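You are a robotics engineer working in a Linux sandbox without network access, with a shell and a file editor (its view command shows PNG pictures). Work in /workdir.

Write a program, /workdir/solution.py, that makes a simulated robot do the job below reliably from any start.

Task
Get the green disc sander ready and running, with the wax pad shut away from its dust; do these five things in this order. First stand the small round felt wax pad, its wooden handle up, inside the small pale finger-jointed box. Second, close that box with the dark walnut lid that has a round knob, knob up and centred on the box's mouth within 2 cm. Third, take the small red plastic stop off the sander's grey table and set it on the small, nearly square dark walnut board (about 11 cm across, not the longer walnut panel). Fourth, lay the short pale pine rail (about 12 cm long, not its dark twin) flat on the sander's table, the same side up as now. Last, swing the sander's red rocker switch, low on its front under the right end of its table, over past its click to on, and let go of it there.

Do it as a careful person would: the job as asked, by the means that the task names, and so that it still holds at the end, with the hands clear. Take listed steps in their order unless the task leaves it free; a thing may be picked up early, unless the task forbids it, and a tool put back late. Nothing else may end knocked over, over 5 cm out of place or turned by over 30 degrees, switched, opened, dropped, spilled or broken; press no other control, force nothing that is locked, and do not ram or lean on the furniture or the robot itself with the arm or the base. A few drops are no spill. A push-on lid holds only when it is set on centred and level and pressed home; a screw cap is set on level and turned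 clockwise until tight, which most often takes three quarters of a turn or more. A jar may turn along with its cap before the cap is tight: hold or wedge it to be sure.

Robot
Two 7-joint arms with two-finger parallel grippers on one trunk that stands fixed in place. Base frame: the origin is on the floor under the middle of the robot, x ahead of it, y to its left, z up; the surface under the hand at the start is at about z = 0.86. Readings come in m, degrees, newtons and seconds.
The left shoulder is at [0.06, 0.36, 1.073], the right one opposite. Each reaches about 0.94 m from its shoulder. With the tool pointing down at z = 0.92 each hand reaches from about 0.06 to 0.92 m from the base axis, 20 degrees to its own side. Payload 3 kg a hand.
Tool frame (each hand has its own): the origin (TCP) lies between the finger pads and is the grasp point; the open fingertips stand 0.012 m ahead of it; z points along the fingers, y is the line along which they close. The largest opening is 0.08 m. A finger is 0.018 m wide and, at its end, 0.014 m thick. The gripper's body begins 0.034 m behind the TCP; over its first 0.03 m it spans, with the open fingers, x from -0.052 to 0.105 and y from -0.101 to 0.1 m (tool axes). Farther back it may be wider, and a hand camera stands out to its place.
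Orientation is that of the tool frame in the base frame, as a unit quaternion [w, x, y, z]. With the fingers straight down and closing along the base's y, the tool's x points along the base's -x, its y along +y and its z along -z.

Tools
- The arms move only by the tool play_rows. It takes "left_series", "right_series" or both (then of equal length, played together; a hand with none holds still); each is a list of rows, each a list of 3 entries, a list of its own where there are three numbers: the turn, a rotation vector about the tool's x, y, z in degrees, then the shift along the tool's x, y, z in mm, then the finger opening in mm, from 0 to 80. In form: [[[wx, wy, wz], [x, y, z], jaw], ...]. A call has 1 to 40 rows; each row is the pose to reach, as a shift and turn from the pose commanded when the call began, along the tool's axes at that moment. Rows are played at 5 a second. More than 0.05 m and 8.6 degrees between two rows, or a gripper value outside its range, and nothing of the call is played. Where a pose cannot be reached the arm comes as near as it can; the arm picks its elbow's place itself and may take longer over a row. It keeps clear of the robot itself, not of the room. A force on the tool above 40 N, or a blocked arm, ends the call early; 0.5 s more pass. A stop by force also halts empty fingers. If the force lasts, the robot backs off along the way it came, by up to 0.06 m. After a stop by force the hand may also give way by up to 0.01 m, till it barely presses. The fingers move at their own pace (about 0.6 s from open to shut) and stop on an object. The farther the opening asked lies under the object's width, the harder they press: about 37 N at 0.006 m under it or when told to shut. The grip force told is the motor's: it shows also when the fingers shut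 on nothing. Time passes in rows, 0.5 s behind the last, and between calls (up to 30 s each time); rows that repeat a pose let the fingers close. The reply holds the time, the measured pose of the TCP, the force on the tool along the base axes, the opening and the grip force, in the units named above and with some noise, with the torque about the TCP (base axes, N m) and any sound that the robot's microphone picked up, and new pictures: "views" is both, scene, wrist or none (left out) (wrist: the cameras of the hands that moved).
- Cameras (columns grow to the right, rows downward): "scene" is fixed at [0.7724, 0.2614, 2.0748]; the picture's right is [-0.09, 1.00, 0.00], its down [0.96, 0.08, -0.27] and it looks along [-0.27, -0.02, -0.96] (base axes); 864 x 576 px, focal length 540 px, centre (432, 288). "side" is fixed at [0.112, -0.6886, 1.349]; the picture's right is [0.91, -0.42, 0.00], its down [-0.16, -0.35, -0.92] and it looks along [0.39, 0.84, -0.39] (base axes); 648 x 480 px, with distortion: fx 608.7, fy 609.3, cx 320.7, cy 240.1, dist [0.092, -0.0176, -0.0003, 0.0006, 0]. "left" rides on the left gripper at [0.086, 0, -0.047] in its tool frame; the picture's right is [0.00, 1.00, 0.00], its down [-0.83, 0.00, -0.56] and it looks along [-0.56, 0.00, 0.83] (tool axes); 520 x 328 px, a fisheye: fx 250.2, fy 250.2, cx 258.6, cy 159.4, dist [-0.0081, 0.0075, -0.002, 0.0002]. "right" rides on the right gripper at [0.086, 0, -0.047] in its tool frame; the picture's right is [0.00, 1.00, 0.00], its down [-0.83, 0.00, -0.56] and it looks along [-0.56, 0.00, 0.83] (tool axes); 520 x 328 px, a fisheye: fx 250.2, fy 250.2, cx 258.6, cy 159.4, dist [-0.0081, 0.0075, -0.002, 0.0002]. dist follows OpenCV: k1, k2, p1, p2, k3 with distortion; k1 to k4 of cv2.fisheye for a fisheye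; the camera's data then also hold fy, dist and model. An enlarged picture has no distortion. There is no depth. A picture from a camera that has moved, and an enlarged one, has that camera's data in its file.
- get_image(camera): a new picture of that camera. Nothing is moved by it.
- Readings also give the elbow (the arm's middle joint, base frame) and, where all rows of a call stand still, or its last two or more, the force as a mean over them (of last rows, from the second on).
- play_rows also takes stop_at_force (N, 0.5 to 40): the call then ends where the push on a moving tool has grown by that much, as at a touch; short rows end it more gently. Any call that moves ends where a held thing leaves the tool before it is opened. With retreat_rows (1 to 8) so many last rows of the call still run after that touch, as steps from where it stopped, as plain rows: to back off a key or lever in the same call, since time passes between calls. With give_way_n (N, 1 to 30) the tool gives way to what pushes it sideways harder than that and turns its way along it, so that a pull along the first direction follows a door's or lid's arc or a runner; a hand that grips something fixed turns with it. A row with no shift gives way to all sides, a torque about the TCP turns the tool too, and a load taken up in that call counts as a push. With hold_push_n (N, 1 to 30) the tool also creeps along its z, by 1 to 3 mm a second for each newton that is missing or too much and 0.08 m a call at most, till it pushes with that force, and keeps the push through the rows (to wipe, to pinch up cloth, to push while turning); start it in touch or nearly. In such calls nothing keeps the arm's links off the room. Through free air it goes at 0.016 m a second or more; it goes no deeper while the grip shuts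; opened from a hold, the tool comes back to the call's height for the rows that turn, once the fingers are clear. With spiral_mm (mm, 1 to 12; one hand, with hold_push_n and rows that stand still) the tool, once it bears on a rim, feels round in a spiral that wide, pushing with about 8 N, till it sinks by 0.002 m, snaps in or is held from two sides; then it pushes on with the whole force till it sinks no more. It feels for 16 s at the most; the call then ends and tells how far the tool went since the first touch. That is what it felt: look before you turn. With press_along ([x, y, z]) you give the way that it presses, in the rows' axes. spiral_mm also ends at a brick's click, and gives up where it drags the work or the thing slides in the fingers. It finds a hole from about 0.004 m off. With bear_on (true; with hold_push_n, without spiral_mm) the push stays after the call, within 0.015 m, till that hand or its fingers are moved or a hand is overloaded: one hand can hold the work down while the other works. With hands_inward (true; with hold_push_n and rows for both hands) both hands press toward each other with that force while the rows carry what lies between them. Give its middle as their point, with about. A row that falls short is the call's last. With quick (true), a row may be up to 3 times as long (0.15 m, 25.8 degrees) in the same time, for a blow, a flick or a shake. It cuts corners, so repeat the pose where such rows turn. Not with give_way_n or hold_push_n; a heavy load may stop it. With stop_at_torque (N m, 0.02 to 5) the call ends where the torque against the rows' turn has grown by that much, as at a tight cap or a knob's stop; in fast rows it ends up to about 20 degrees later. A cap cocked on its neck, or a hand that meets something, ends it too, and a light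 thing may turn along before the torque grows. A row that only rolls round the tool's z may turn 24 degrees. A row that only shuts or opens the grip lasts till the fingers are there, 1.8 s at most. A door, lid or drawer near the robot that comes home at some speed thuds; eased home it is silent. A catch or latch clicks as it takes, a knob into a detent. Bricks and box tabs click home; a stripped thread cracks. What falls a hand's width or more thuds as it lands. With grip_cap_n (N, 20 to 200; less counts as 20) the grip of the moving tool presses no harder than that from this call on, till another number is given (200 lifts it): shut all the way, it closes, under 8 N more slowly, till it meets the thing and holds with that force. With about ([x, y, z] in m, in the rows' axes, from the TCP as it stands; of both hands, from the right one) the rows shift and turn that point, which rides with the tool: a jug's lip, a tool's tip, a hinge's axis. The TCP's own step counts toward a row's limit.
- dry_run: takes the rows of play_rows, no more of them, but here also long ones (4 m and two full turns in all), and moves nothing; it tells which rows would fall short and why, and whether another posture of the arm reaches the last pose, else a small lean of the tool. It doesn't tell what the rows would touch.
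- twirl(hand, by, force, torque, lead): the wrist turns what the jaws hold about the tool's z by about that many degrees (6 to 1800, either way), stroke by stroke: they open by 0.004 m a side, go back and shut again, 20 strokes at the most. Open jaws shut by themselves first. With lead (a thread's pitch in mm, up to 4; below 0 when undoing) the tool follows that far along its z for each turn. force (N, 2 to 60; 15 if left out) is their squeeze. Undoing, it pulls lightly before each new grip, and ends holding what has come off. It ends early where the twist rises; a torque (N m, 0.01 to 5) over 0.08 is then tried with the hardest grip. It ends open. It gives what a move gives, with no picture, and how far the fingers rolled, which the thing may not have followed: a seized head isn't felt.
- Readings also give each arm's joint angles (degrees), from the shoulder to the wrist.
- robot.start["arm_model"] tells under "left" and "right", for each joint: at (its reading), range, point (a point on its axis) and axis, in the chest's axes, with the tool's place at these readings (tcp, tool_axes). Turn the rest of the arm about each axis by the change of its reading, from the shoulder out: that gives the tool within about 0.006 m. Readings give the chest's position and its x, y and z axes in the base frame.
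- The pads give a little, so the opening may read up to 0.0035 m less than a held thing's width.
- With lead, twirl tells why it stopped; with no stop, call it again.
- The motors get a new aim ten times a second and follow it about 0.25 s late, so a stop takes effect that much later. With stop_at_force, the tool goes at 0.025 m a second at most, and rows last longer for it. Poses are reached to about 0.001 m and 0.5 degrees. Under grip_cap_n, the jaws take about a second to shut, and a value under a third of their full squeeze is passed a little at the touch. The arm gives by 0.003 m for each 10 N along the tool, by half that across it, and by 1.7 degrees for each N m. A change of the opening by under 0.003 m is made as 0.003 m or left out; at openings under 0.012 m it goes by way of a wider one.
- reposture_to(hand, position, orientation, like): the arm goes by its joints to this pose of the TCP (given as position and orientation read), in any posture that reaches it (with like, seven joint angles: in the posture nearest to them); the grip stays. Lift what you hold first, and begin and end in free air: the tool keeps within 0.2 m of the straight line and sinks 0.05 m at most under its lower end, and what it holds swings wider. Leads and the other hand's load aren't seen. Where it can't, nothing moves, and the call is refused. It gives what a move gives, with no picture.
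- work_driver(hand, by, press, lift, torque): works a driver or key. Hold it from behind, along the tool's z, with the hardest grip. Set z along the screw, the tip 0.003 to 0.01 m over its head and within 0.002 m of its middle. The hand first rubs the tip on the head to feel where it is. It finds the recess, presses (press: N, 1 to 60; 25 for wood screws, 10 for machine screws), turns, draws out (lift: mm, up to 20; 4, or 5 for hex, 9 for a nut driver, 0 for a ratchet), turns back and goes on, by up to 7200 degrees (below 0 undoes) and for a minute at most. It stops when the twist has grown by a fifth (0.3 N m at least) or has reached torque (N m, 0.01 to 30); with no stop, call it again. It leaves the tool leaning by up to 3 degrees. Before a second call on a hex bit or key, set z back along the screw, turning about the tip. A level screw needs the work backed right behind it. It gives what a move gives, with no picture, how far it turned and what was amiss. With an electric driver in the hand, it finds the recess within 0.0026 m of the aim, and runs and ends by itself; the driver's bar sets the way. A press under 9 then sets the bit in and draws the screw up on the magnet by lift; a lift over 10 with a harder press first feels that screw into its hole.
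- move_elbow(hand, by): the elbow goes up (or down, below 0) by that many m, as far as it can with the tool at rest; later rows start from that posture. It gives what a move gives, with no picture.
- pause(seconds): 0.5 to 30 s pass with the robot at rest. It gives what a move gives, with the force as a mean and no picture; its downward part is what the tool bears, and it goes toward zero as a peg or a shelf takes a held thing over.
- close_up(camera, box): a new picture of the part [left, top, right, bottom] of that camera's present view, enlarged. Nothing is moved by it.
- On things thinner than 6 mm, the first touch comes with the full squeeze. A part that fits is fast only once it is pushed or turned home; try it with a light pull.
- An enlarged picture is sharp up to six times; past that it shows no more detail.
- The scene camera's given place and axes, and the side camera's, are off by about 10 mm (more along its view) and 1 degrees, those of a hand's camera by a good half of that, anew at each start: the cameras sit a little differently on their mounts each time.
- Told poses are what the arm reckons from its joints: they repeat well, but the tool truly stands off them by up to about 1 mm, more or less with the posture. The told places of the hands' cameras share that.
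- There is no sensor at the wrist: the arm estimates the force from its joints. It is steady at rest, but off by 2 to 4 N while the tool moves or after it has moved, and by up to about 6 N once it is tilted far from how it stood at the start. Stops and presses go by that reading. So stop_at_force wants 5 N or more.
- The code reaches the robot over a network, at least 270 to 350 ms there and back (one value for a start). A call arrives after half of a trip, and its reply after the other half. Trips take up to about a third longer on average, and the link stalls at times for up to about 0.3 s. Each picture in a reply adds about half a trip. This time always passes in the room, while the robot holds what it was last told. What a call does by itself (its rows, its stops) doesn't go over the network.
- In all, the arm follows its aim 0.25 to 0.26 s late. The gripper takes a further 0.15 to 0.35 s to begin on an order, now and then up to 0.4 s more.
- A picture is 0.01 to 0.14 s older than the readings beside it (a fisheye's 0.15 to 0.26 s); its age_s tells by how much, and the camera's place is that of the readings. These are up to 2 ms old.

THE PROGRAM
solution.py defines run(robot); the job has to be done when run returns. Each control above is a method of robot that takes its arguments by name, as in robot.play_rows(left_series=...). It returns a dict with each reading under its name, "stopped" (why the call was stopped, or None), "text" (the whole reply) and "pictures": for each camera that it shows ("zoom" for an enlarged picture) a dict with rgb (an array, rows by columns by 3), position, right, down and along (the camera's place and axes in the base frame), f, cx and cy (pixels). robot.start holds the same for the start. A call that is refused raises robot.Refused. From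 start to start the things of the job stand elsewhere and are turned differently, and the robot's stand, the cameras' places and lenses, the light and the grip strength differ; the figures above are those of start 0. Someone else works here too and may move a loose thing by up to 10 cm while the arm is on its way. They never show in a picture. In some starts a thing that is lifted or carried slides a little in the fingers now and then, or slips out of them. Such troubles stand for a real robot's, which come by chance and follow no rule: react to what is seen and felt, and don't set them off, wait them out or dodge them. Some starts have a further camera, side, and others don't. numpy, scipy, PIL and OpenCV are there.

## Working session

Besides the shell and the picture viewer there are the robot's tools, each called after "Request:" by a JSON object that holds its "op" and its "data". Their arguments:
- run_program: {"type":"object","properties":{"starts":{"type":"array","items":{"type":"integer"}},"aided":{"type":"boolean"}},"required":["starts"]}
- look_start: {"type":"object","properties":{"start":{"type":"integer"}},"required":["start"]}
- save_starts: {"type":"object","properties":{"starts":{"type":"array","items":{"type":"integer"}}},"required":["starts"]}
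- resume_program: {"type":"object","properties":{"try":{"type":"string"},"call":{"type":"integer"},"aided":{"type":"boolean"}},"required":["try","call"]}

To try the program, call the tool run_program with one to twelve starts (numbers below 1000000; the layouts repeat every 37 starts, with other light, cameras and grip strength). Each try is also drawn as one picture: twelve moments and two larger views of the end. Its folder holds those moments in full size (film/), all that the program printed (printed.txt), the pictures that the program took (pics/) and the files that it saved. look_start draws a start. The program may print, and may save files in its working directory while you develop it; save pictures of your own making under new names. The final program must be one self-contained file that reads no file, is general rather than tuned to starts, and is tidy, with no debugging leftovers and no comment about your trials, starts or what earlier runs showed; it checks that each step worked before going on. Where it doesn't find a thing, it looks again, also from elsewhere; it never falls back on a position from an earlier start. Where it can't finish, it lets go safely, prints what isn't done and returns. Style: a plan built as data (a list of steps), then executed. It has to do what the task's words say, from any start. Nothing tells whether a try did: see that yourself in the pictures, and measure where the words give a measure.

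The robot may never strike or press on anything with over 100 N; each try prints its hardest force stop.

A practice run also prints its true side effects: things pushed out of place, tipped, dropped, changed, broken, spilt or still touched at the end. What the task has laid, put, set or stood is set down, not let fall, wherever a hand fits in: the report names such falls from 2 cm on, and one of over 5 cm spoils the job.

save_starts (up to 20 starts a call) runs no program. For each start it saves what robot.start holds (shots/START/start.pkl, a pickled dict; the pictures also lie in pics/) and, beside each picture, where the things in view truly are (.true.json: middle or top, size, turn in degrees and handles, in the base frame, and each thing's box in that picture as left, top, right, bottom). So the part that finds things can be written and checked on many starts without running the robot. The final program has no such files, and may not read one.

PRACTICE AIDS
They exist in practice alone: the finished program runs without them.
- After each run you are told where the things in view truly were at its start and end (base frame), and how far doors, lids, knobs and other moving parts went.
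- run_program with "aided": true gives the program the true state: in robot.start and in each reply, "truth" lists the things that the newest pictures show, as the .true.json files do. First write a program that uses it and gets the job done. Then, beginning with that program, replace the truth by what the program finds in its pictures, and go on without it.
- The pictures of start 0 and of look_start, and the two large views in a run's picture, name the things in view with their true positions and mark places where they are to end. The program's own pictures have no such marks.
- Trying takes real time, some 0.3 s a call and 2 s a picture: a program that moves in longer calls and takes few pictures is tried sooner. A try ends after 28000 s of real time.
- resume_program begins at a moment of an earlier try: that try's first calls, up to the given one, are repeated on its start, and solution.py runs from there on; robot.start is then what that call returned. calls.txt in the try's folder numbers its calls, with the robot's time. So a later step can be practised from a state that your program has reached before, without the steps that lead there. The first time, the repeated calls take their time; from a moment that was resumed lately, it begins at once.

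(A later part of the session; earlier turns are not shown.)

```bash
cd /workdir; cat src/[a-y]_*.py > solution.py; python3 dev/sum.py 029 | grep -v "raised the .* lost the\|no way to" | cut -c1-130 | awk '{k=$1 $2; if(k!=p) print; p=k}'
```

```text
== 029_start49 min merit (0.55, 'pad') max err 1.0 end t 481.3
    HOOK drop pad plain [0.5029, 0.127, 0.9789]
    fallen pad 0.61 [-0.3, -0.3, 0.5] y0.1 tilt0/0 6 2
    HOOK drop lid plain [0.7247, 0.01, 0.9889]
    fallen lid 0.7 [-0.5, 0.0, -0.4] y-0.4 tilt14/14 6 2
    HOOK drop stop plain [0.7848, 0.4197, 0.9816]
    fallen stop 0.65 [0.3, 0.3, 1.3] y-0.7 tilt90/90 6 4
    plan stop left 10.0 [-162.   20.    0.] [-163.   20.    0.] w 30 final True tilt 90 0.7 t 320.7
    stop: stopped in row 19 (left hand): the force on the tool passed its limit at 40 None [0.8524, 0.5934, 0.9637] [-2.9, -0.3, 4
    pick raised the left arm stopped in row 19 (left hand): the force on the tool passed its limit at 40 N (the readings are from 
    plan stop left 10.0 [-162.   20.    0.] [-163.   20.    0.] w 30 final True tilt 90 0.7 t 343.0
    stop: stopped in row 19 (left hand): the force on the tool passed its limit at 40 None [0.8517, 0.594, 0.9647] [0.5, -2.0, -0.
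    pick raised the left arm stopped in row 19 (left hand): the force on the tool passed its limit at 40 N (the readings are from 
    plan stop left 10.0 [-162.   20.    0.] [-163.   20.    0.] w 30 final True tilt 90 1.0 t 359.7
    stop: stopped in row 19 (left hand): the force on the tool passed its limit at 40 None [0.8515, 0.5962, 0.965] [-2.4, -1.2, 1.
    pick raised the left arm stopped in row 19 (left hand): the force on the tool passed its limit at 40 N (the readings are from 
    plan stop left 10.0 [-162.   20.    0.] [-163.   20.    0.] w 30 final True tilt 90 0.6 t 376.6
    stop: stopped in row 19 (left hand): the force on the tool passed its limit at 40 None [0.8526, 0.5965, 0.9648] [-3.6, -0.2, 2
    pick raised the left arm stopped in row 19 (left hand): the force on the tool passed its limit at 40 N (the readings are from 
    plan stop left 10.0 [-162.   20.    0.] [-163.   20.    0.] w 30 final True tilt 90 0.6 t 393.4
    stop: stopped in row 19 (left hand): the force on the tool passed its limit at 40 None [0.8523, 0.5964, 0.9642] [-2.1, -1.9, 1
    pick raised the left arm stopped in row 19 (left hand): the force on the tool passed its limit at 40 N (the readings are from 
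    plan stop left 10.0 [-162.   20.    0.] [-163.   20.    0.] w 30 final True tilt 90 0.6 t 410.2
    stop: stopped in row 19 (left hand): the force on the tool passed its limit at 40 None [0.8522, 0.593, 0.965] [-6.8, -3.2, 2.1
    pick raised the left arm stopped in row 19 (left hand): the force on the tool passed its limit at 40 N (the readings are from 
    plan stop left 10.0 [-162.   20.    0.] [-163.   20.    0.] w 30 final True tilt 90 0.7 t 427.1
    stop: stopped in row 19 (left hand): the force on the tool passed its limit at 40 None [0.8521, 0.5947, 0.964] [-1.3, -0.7, 1.
    pick raised the left arm stopped in row 19 (left hand): the force on the tool passed its limit at 40 N (the readings are from 
    plan stop left 10.0 [-162.   20.    0.] [-163.   20.    0.] w 30 final True tilt 90 0.6 t 443.9
    stop: stopped in row 19 (left hand): the force on the tool passed its limit at 40 None [0.8521, 0.5942, 0.9642] [-1.5, -1.7, 2
    pick raised the left arm stopped in row 19 (left hand): the force on the tool passed its limit at 40 N (the readings are from 
    plan stop left 10.0 [-162.   20.    0.] [-163.   20.    0.] w 30 final True tilt 90 0.8 t 460.7
    stop: stopped in row 19 (left hand): the force on the tool passed its limit at 40 None [0.8523, 0.5945, 0.964] [-4.2, 0.0, 1.8
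    pick raised the left arm stopped in row 19 (left hand): the force on the tool passed its limit at 40 N (the readings are from 
== 029_start54 min merit (0.59, 'board') max err 1.8 end t 776.7
    HOOK drop pad plain [0.5885, 0.1291, 0.9787]
    fallen pad 0.59 [-0.9, -1.7, -1.6] y-0.3 tilt104/105 6 2
    plan pad right 24.2 [24.  0. 14.] [94.  0. 14.] w 14 final False tilt 104 3.0 t 126.7
    fallen pad 0.57 [-0.8, -1.2, -1.6] y-0.4 tilt104/105 6 2
    plan pad right 18.1 [189. -20.   0.] [120.  56.  -0.] w 28 final False tilt 28 12.5 t 191.0
    fallen pad 0.59 [-1.9, -0.7, -0.0] y0.0 tilt0/0 6 2
    stop: stopped in row 4 (left hand): the held thing left the tool; the commanded p None [0.3228, 0.2161, 0.925] [-0.3, -0.7, 0.
    line_up raised the left arm stopped in row 4 (left hand): the held thing left the tool t 329.3
    deliver raised the left arm stopped in row 4 (left hand): the held thing left the tool t 333.4
    fallen lid 0.61 [-1.4, -0.9, -0.6] y-0.0 tilt0/0 6 2
    HOOK drop lid plain [0.5782, 0.1558, 0.9825]
    fallen lid 0.67 [-1.7, -0.4, -0.5] y-0.3 tilt12/12 6 2
    HOOK drop stop plain [0.7992, 0.5221, 0.9731]
    fallen stop 0.6 [-0.5, -1.7, -0.3] y0.6 tilt161/158 6 5
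== 029_start55 min merit (0.57, 'pad') max err 2.6 end t 794.1
    HOOK drop pad plain [0.7475, -0.1417, 0.9791]
    fallen pad 0.55 [-1.9, -0.6, 0.7] y-0.3 tilt2/0 6 1
    pick raised the pad may not be where it was t 140.3
    standing pad 0.57 [-1.5, -1.0, 0.1] y0.1 tilt0/0 6
    HOOK drop lid plain [0.6154, -0.1023, 0.985]
    fallen lid 0.64 [-1.4, -0.5, -0.4] y0.1 tilt15/16 6 2
    down [0.5 1.  2.5] t 274.8
    HOOK drop stop plain [0.9191, 0.3076, 0.9568]
    fallen stop 0.63 [-1.3, -1.7, -0.5] y-1.1 tilt0/0 5 4
    plan stop left 8.7 [-81. -20.   0.] [ -4. -20.   0.] w 28 final True tilt 0 4.2 t 340.1
    HOOK drop rail plain [0.7787, 0.1624, 1.0319]
    fallen rail 0.67 [-1.7, -1.6, -0.5] y-0.6 tilt0/180 6 2
    standing rail 0.64 [-1.3, -1.6, -0.0] y-0.2 tilt0/180 6
== 029_start56 min merit (0.6, 'pad') max err 1.2 end t 701.1
    HOOK drop pad plain [0.7216, -0.1328, 0.9799]
    fallen pad 0.61 [0.5, 1.0, 0.9] y0.1 tilt0/0 6 2
    HOOK drop lid plain [0.7185, -0.1505, 0.9891]
    fallen lid 0.45 [118.6, 42.7, 26.8] y-0.0 tilt0/21 6 2
    pick raised the lid may not be where it was t 233.3
    standing lid 0.47 [118.5, 42.6, 26.8] y-0.0 tilt0/21 6
    fallen lid 0.48 [118.3, 42.5, 28.0] y-0.1 tilt0/21 6 2
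    pick raised the fingers missed the lid t 290.3
    standing lid 0.47 [118.8, 42.4, 28.0] y-0.1 tilt0/21 6
    fallen lid 0.47 [118.5, 42.6, 27.5] y0.0 tilt0/21 6 2
    pick raised the fingers missed the lid t 345.8
    standing lid 0.47 [118.8, 42.3, 27.5] y-0.0 tilt0/21 6
    fallen lid 0.47 [118.5, 42.3, 28.1] y-0.0 tilt0/21 6 2
    pick raised the fingers missed the lid t 404.1
    standing lid 0.46 [118.3, 42.5, 28.1] y-0.0 tilt0/21 6
    fallen lid 0.47 [118.2, 42.5, 27.5] y-0.1 tilt0/21 6 2
    pick raised the fingers missed the lid t 460.4
    standing lid 0.47 [118.7, 42.7, 27.5] y-0.1 tilt0/21 6
    fallen lid 0.47 [118.4, 42.4, 28.1] y-0.1 tilt0/21 6 2
    pick raised the fingers missed the lid t 521.1
    standing lid 0.45 [118.6, 42.8, 28.1] y0.2 tilt0/21 6
    fallen lid 0.46 [118.4, 42.6, 27.7] y-0.0 tilt0/21 6 2
    pick raised the fingers missed the lid t 580.2
    standing lid 0.46 [118.7, 42.6, 27.7] y0.0 tilt0/21 6
    fallen lid 0.47 [118.4, 42.4, 27.4] y0.1 tilt0/21 6 2
    pick raised the fingers missed the lid t 638.0
    standing lid 0.46 [118.6, 42.7, 27.4] y0.2 tilt0/21 6
    fallen lid 0.46 [118.2, 42.5, 28.6] y-0.1 tilt0/21 6 2
    pick raised the fingers missed the lid t 695.8
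== 029_start57 min merit (0.56, 'pad') max err 3.6 end t 493.3
    HOOK drop pad plain [0.7017, -0.19, 0.9771]
    fallen pad 0.53 [1.5, -0.4, 0.5] y0.0 tilt0/0 6 2
    HOOK drop lid plain [0.7159, -0.1724, 0.9888]
    fallen lid 0.7 [0.8, 0.4, -0.1] y0.2 tilt0/0 6 2
    HOOK drop stop plain [0.7624, 0.2292, 1.0054]
    fallen stop 0.6 [3.0, 0.8, -1.0] y1.0 tilt0/0 6 5
    plan stop left 11.0 [-59. -20.   0.] [-43. -20.   0.] w 28 final True tilt 0 1.2 t 315.2
    HOOK drop rail plain [0.5956, 0.0089, 0.9943]
    fallen rail 0.72 [1.8, 0.3, -0.1] y0.2 tilt0/0 6 3
```

```bash
cd /workdir; ls; wc -l src/*; cat src/h_job.py
```

```text
detail.txt
dev
pics
runs
shots
solution.py
src
src_bak1
src_bak2
src_bak3
start0
tr.py
   35 src/a_head.py
  224 src/b_cam.py
  165 src/c_world.py
  308 src/d_see.py
  457 src/e_plan.py
  141 src/f_arm.py
  143 src/g_scene.py
  218 src/h_job.py
 1691 total

# ---------------------------------------------------------------- the job

ATTEMPTS = 10


@dataclass(frozen=True)
class Place:
    """A step that sets a thing down in or on a base."""
    what: str
    thing: str
    base: str
    holds: Callable
    goals: Callable
    done: Callable
    any_side_up: bool = False

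    def perform(self, scene):
        set_down, failed = False, []
        for _ in range(ATTEMPTS):
            try:
                scene.settle_doubts(["sander", self.base, self.thing])
                if set_down and self.done(scene.things):
                    return True
                set_down = False
                move = self.plan(scene, failed)
                final = self.done(scene.things | {self.thing: move.goal})
                arm = scene.take(move.side)
                self.pick(scene, arm, move, failed)
                self.deliver(scene, arm, move, final, failed)
                set_down = final
                self.inspect(scene, arm, move)
            except Setback as setback:
                print(f"{self.what}: {setback}")
        return not scene.doubted & {self.thing, self.base} and self.done(scene.things)

    def plan(self, scene, failed):
        """The best move. Where the goal is too hard to reach in one, the thing goes to a bare spot
        first, to be stood up there or gripped anew."""
        room, pose = scene.room(self.thing), scene.things[self.thing]
        options = [replace(grip, cost=grip.cost + 3 * sum(map(grip.resemblance, failed)) ** 2)
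                   for grip in grips(self.thing, pose, self.holds(pose))]
        goals = self.goals(scene.things)
        ends = goals + detours(room, pose)
        if self.any_side_up and pose.tilt > 45:
            ends += [(goal @ lying(self.thing, pose.axes[2]), cost + 2) for goal, cost in goals]
        for move in itertools.islice(transfers(room, pose, options, ends), 30):
            if room.route(move.side, move.lift[-1], move.lower[-1], move.grip.width, move.grip):
                return move
        scene.doubted.add(self.thing)
        raise Setback(f"there is no way to grip the {self.thing}")

    def pick(self, scene, arm, move, failed):
        scene.travel(arm, move.lift[-1])
        scene.confirm(scene.view(arm.side), self.thing)
        try:
            arm.grasp(move.grip, move.lift)
        except Setback:
            failed.append(move.grip)
            scene.doubted.add(self.thing)
            arm.let_go()
            raise

    def deliver(self, scene, arm, move, final, failed):
        """Carries the held thing to its goal and sets it down; failing that, takes it back."""
        scene.doubted.add(self.thing)
        scene.cleared.discard(self.thing)
        try:
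            if final:
                self.put(scene, arm, move)
            else:
                scene.travel(arm, move.lower[-1])
                arm.set_down(move.lower)
        except Setback:
            failed.append(move.grip)
            if arm.way_up and arm.way_up is not move.lift:
                scene.doubted.add(self.base)
            self.take_back(scene, arm, move)
            raise
        x, y, _ = arm.pose.at - arm.way_up[0].at
        scene.things[self.thing] = settled(self.thing, move.goal).shifted([x, y, 0])
        arm.let_go()

    def put(self, scene, arm, move):
        scene.travel(arm, move.lower[-1])
        if self.base != "sander":
            scene.things[self.thing] = arm.pose @ move.grip.tool.inverse()
            scene.confirm(scene.view(arm.side), self.base, GLIMPSED)
        arm.set_down(move.lower)

    def take_back(self, scene, arm, move):
        """Empties the hand after a setback, and notes where to look for the thing."""
        try:
            if not arm.holding:
                raise Setback("the hand is empty")
            scene.travel(arm, move.lift[-1])
            arm.set_down(move.lift)
            scene.things[self.thing] = move.lift[0] @ move.grip.tool.inverse()
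        except Setback:
            arm.way_up = arm.way_up or [arm.pose, arm.pose.shifted(0.03 * UP)]
            if arm.holding:
                arm.follow([arm.pose.shifted(-0.3 * UP)], 0.004, 8)
            x, y, _ = arm.pose.at
            scene.things[self.thing] = level(x, y, BENCH)
            scene.fallen.add(self.thing)
        arm.let_go()

    def inspect(self, scene, arm, move):
        """Makes sure of the thing's new place, or leaves it in doubt for a closer look."""
        if move.goal.tilt > 5:
            scene.fallen.add(self.thing)
        if self.thing in scene.fallen:
            return
        arm.jaw = OPEN
        arm.go([arm.pose.shifted(0.02 * UP)])
        scene.confirm(scene.view(arm.side), self.thing)
        scene.doubted.discard(self.thing)


class Cover(Place):
    """A step that sets a lid on a box, into whose mouth its underside fits closely."""

    def put(self, scene, arm, move):
        for _ in range(2):
            way_up = self.line_up(scene, arm, move)
            arm.set_down(way_up)
            if arm.rub_in(way_up[0]):
                break
        else:
            scene.fallen.add(self.thing)
        if not arm.holding:
            raise Setback(f"the {self.thing} slipped out of the fingers")

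    def line_up(self, scene, arm, move):
        """Halts beside the goal, where the camera sees the box past the lid, and returns the way up
        from the pose that fits the one to the other, however the lid has slid in the fingers."""
        def sharpened(name, pose, shifts, freedom, least):
            others = solids_of(scene.things, [name])
            fits = [fit(name, pose @ Pose(shift), [view], others, freedom, (0.003, 0.0012, 0.0008)) for shift in shifts]
            best, support = max(fits, key=lambda found: found[1] - 5 * np.linalg.norm(found[0].at - pose.at))
            return best if support > least else pose

        over = move.lower[-1]
        beside = over.shifted(-0.025 * over.axes[:, 0] * (1, 1, 0))
        scene.travel(arm, beside if scene.room(self.thing).effort(arm.side, beside) < 4 else over)
        view, held = scene.view(arm.side), arm.pose @ move.grip.tool.inverse()
        lid = sharpened(self.thing, held, np.outer(np.arange(0, 0.013, 0.002), -UP), HOVER, 0.62)
        scene.things[self.thing] = lid
        shifts = np.outer(np.linspace(-0.0045, 0.0045, 7), (1, 0, 0))
        scene.things[self.base] = sharpened(self.base, scene.things[self.base], shifts, SLIDE, 0.55)
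        scene.confirm(view, self.base, GLIMPSED)
        goal = min((goal for goal, _ in self.goals(scene.things)), key=lambda goal: abs(wrap(goal.yaw - lid.yaw)))
        hand = goal @ lid.inverse() @ arm.pose
        x, y, slid = hand.at - move.lower[0].at
        return [Pose(station.at + (x, y, slid if slid > 0.0015 else 0), hand.axes) for station in move.lower]


@dataclass(frozen=True)
class SwitchOn:
    """A step that pushes the sander's rocker over."""
    what: str

    def perform(self, scene):
        for attempt in range(3):
            try:
                scene.settle_doubts(["sander"])
                options = list(itertools.islice(presses(scene.room(), scene.things["sander"]), 2))
                if not options:
                    raise Setback("the switch is out of reach")
                self.press(scene, *options[attempt % len(options)])
                return True
            except Setback as setback:
                print(f"{self.what}: {setback}")
                scene.doubted.add("sander")
        return False

    def press(self, scene, side, opening, stations):
        away, near, touching = stations
        arm, sander = scene.take(side), scene.things["sander"]
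        scene.travel(arm, away)
        arm.set_jaw(opening)
        red_before, clicked = rocker_red(scene.view(side), sander), False
        try:
            arm.go([near], 0.01, 12)
            for depth in np.arange(0.001, 0.012, 0.002):
                stopped = arm.follow([touching.shifted(depth * sander.axes[:, 0])], 0.002, 12)
                clicked = arm.heard("click")
                if clicked or stopped:
                    break
            arm.follow([near], 0.004)
        finally:
            arm.follow([away], 0.01)
        if not clicked and rocker_red(scene.view(side), sander) < red_before + 0.05:
            raise Setback("the rocker has not gone over")


PLAN = [
    Place("stand the wax pad in the box", "pad", "box", pad_holds, in_box, pad_in_box),
    Cover("close the box with its lid", "lid", "box", lid_holds, on_box, lid_on_box),
    Place("set the stop on the walnut board", "stop", "board", stop_holds, on_board, stop_on_board, any_side_up=True),
    Place("lay the pine rail on the sander's table", "rail", "sander", rail_holds, on_table, rail_on_table),
    SwitchOn("switch the sander on"),
]


def run(robot):
    scene, steps = Scene(robot), list(PLAN)
    try:
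        scene.survey()
        while steps and steps[0].perform(scene):
            print(f"Done: {steps.pop(0).what}")
    except (Setback, robot.Refused) as trouble:
        print(f"Giving up: {trouble}")
    for step in steps:
        print(f"Not done: {step.what}")
    for arm in scene.arms.values():
        with contextlib.suppress(Setback):
            scene.park(arm)
```

```bash
cd /workdir; cat src/g_scene.py
```

```text
# ---------------------------------------------------------------- keeping track of the bench

# Where each hand's camera goes for an overview: x, y, z, and the tool's yaw and lean.
TOUR = {
    "right": [(0.56, -0.42, 1.28, 0, 8), (0.5, -0.22, 1.28, -60, 12), (0.38, -0.2, 1.16, 0, 20),
              (0.55, -0.05, 1.28, 25, 12), (0.45, -0.1, 1.28, 90, 20), (0.6, -0.12, 1.28, 160, 20)],
    "left": [(0.58, 0.62, 1.28, 0, 8), (0.66, 0.42, 1.28, 25, -3), (0.5, 0.3, 1.28, 60, 12),
             (0.38, 0.3, 1.16, 0, 20), (0.62, 0.2, 1.28, -25, 5), (0.48, 0.42, 1.28, -90, 20),
             (0.66, 0.45, 1.28, -160, 20)],
}

# The least merits for a thing to count as found, as still there, and as there past a held thing.
FOUND, CONFIRMED, GLIMPSED = 0.45, 0.38, 0.22


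class Scene:
    """What the robot knows of the bench, and its ways to find out more."""

    def __init__(self, robot):
        readings = dict(robot.start)
        self.robot = robot
        self.arms = {side: Arm(robot, readings, side) for side in SIDES}
        self.mounts = {camera: np.zeros(6) for camera in ("scene", *SIDES)}
        self.things, self.clutter = {}, Clutter()
        self.doubted, self.fallen, self.cleared = set(), set(), set()
        self.tours = 0

    def room(self, name=None):
        return Room(self.things, self.clutter, name)

    def travel(self, arm, goal):
        """Moves a hand, and the thing that it holds if any, through free air."""
        arm.withdraw()
        grip = arm.grip
        way = self.room(grip and grip.thing).route(arm.side, arm.pose, goal, grip.width if grip else arm.jaw, grip)
        if way is None:
            raise Setback(f"the {arm.side} arm has no free way")
        try:
            arm.go(way[1:])
        except Setback:
            if grip is None or arm.holding:
                arm.retrace(way)
            raise

    def park(self, arm):
        if np.linalg.norm(arm.pose.at - arm.rest.at) > 0.02:
            self.travel(arm, arm.rest)
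            arm.ease_posture()

    def take(self, side):
        """Returns an arm to work with, after getting the other out of its way."""
        for arm in self.arms.values():
            if arm.side != side:
                self.park(arm)
        self.arms[side].withdraw()
        self.arms[side].jaw = OPEN
        return self.arms[side]

    def view(self, camera):
        picture = self.robot.get_image(camera=camera)["pictures"][camera]
        if camera not in self.arms:
            return View(camera, picture, self.mounts[camera])
        arm = self.arms[camera]
        hand = arm.pose.place(np.vstack([finger_skin(round(arm.width, 3)), PALM_FACE]))
        return View(camera, picture, self.mounts[camera], hand)

    def views_from(self, side, poses):
        arm, views = self.take(side), []
        for pose in poses:
            with contextlib.suppress(Setback):
                self.travel(arm, pose)
                views.append(self.view(side))
        return views

    def tour(self):
        """Views of the whole bench; each tour takes them from other places."""
        offset = np.array([-0.04, 0.05 * (-1) ** self.tours, 0.03]) * min(self.tours, 1)
        self.tours += 1
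        views = []
        for side, stops in TOUR.items():
            views += self.views_from(side, [sighting(eye + offset, yaw, lean) for *eye, yaw, lean in stops])
        self.take("right")
        return views + [self.view("scene")]

    def survey(self):
        """Calibrates the cameras, finds the things of the job and maps the rest."""
        views = self.tour()
        self.mounts |= calibrate(views, WORKSPACE)
        relief = Relief(views, WORKSPACE)
        for name, floor in FLOORS.items():
            merit, pose = relief.standing(name, floor, solids_of(self.things))
            if pose is not None:
                self.things[name] = pose
            if merit < FOUND:
                self.doubted.add(name)
        self.clutter.measure(views, self.things)

    def searches(self, name):
        """Yields reliefs to look for a thing in: around where it was, then of the whole bench."""
        if name in self.things:
            x, y, z = self.things[name].at
            target = np.array([x, y, BENCH if name in self.fallen else min(z, BENCH + 0.07)])
            poses = {side: viewpoints(self.room(), side, target) for side in SIDES}
            side = max(SIDES, key=lambda side: len(poses[side]) - 3 * np.linalg.norm(self.arms[side].pose.at - target))
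            if len(views := self.views_from(side, poses[side])) > 1:
                yield Relief(views, Grid(target - 0.18, target + 0.18, 0.002))
        yield Relief(self.tour(), WORKSPACE)

    def locate(self, name):
        old, others = self.things.get(name), solids_of(self.things, [name])
        for relief in self.searches(name):
            merit = 0.0
            if name not in self.fallen and (old is None or old.tilt < 5):
                merit, pose = relief.standing(name, FLOORS[name] if old is None else foot(name, old), others)
            if merit < FOUND + 0.1 and name in FALLEN_UPS:
                merit, pose = relief.fallen(name, others)
            if merit > FOUND:
                if old is not None and np.linalg.norm(pose.at - old.at) < 0.005:
                    self.cleared.add(name)
                self.things[name] = pose.shifted(max(0, BENCH - foot(name, pose)) * UP)
                if name in self.fallen:
                    self.clutter.measure(relief.views, self.things, pose.at)
                self.doubted.discard(name)
                self.fallen.discard(name)
                return
        raise Setback(f"the {name} is nowhere to be seen")

    def settle_doubts(self, names):
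        for name in names:
            if name in self.doubted:
                self.locate(name)

    def confirm(self, view, name, least=CONFIRMED):
        """Insists that a view shows a thing where it is believed to be, unless a closer look has
        just cleared the same doubt."""
        if name in self.cleared:
            self.cleared.discard(name)
            return
        merit, offset = shows(view, name, self.things[name], solids_of(self.things, [name]))
        if merit < least or offset > 0.006:
            self.doubted.add(name)
            raise Setback(f"the {name} may not be where it was")
```

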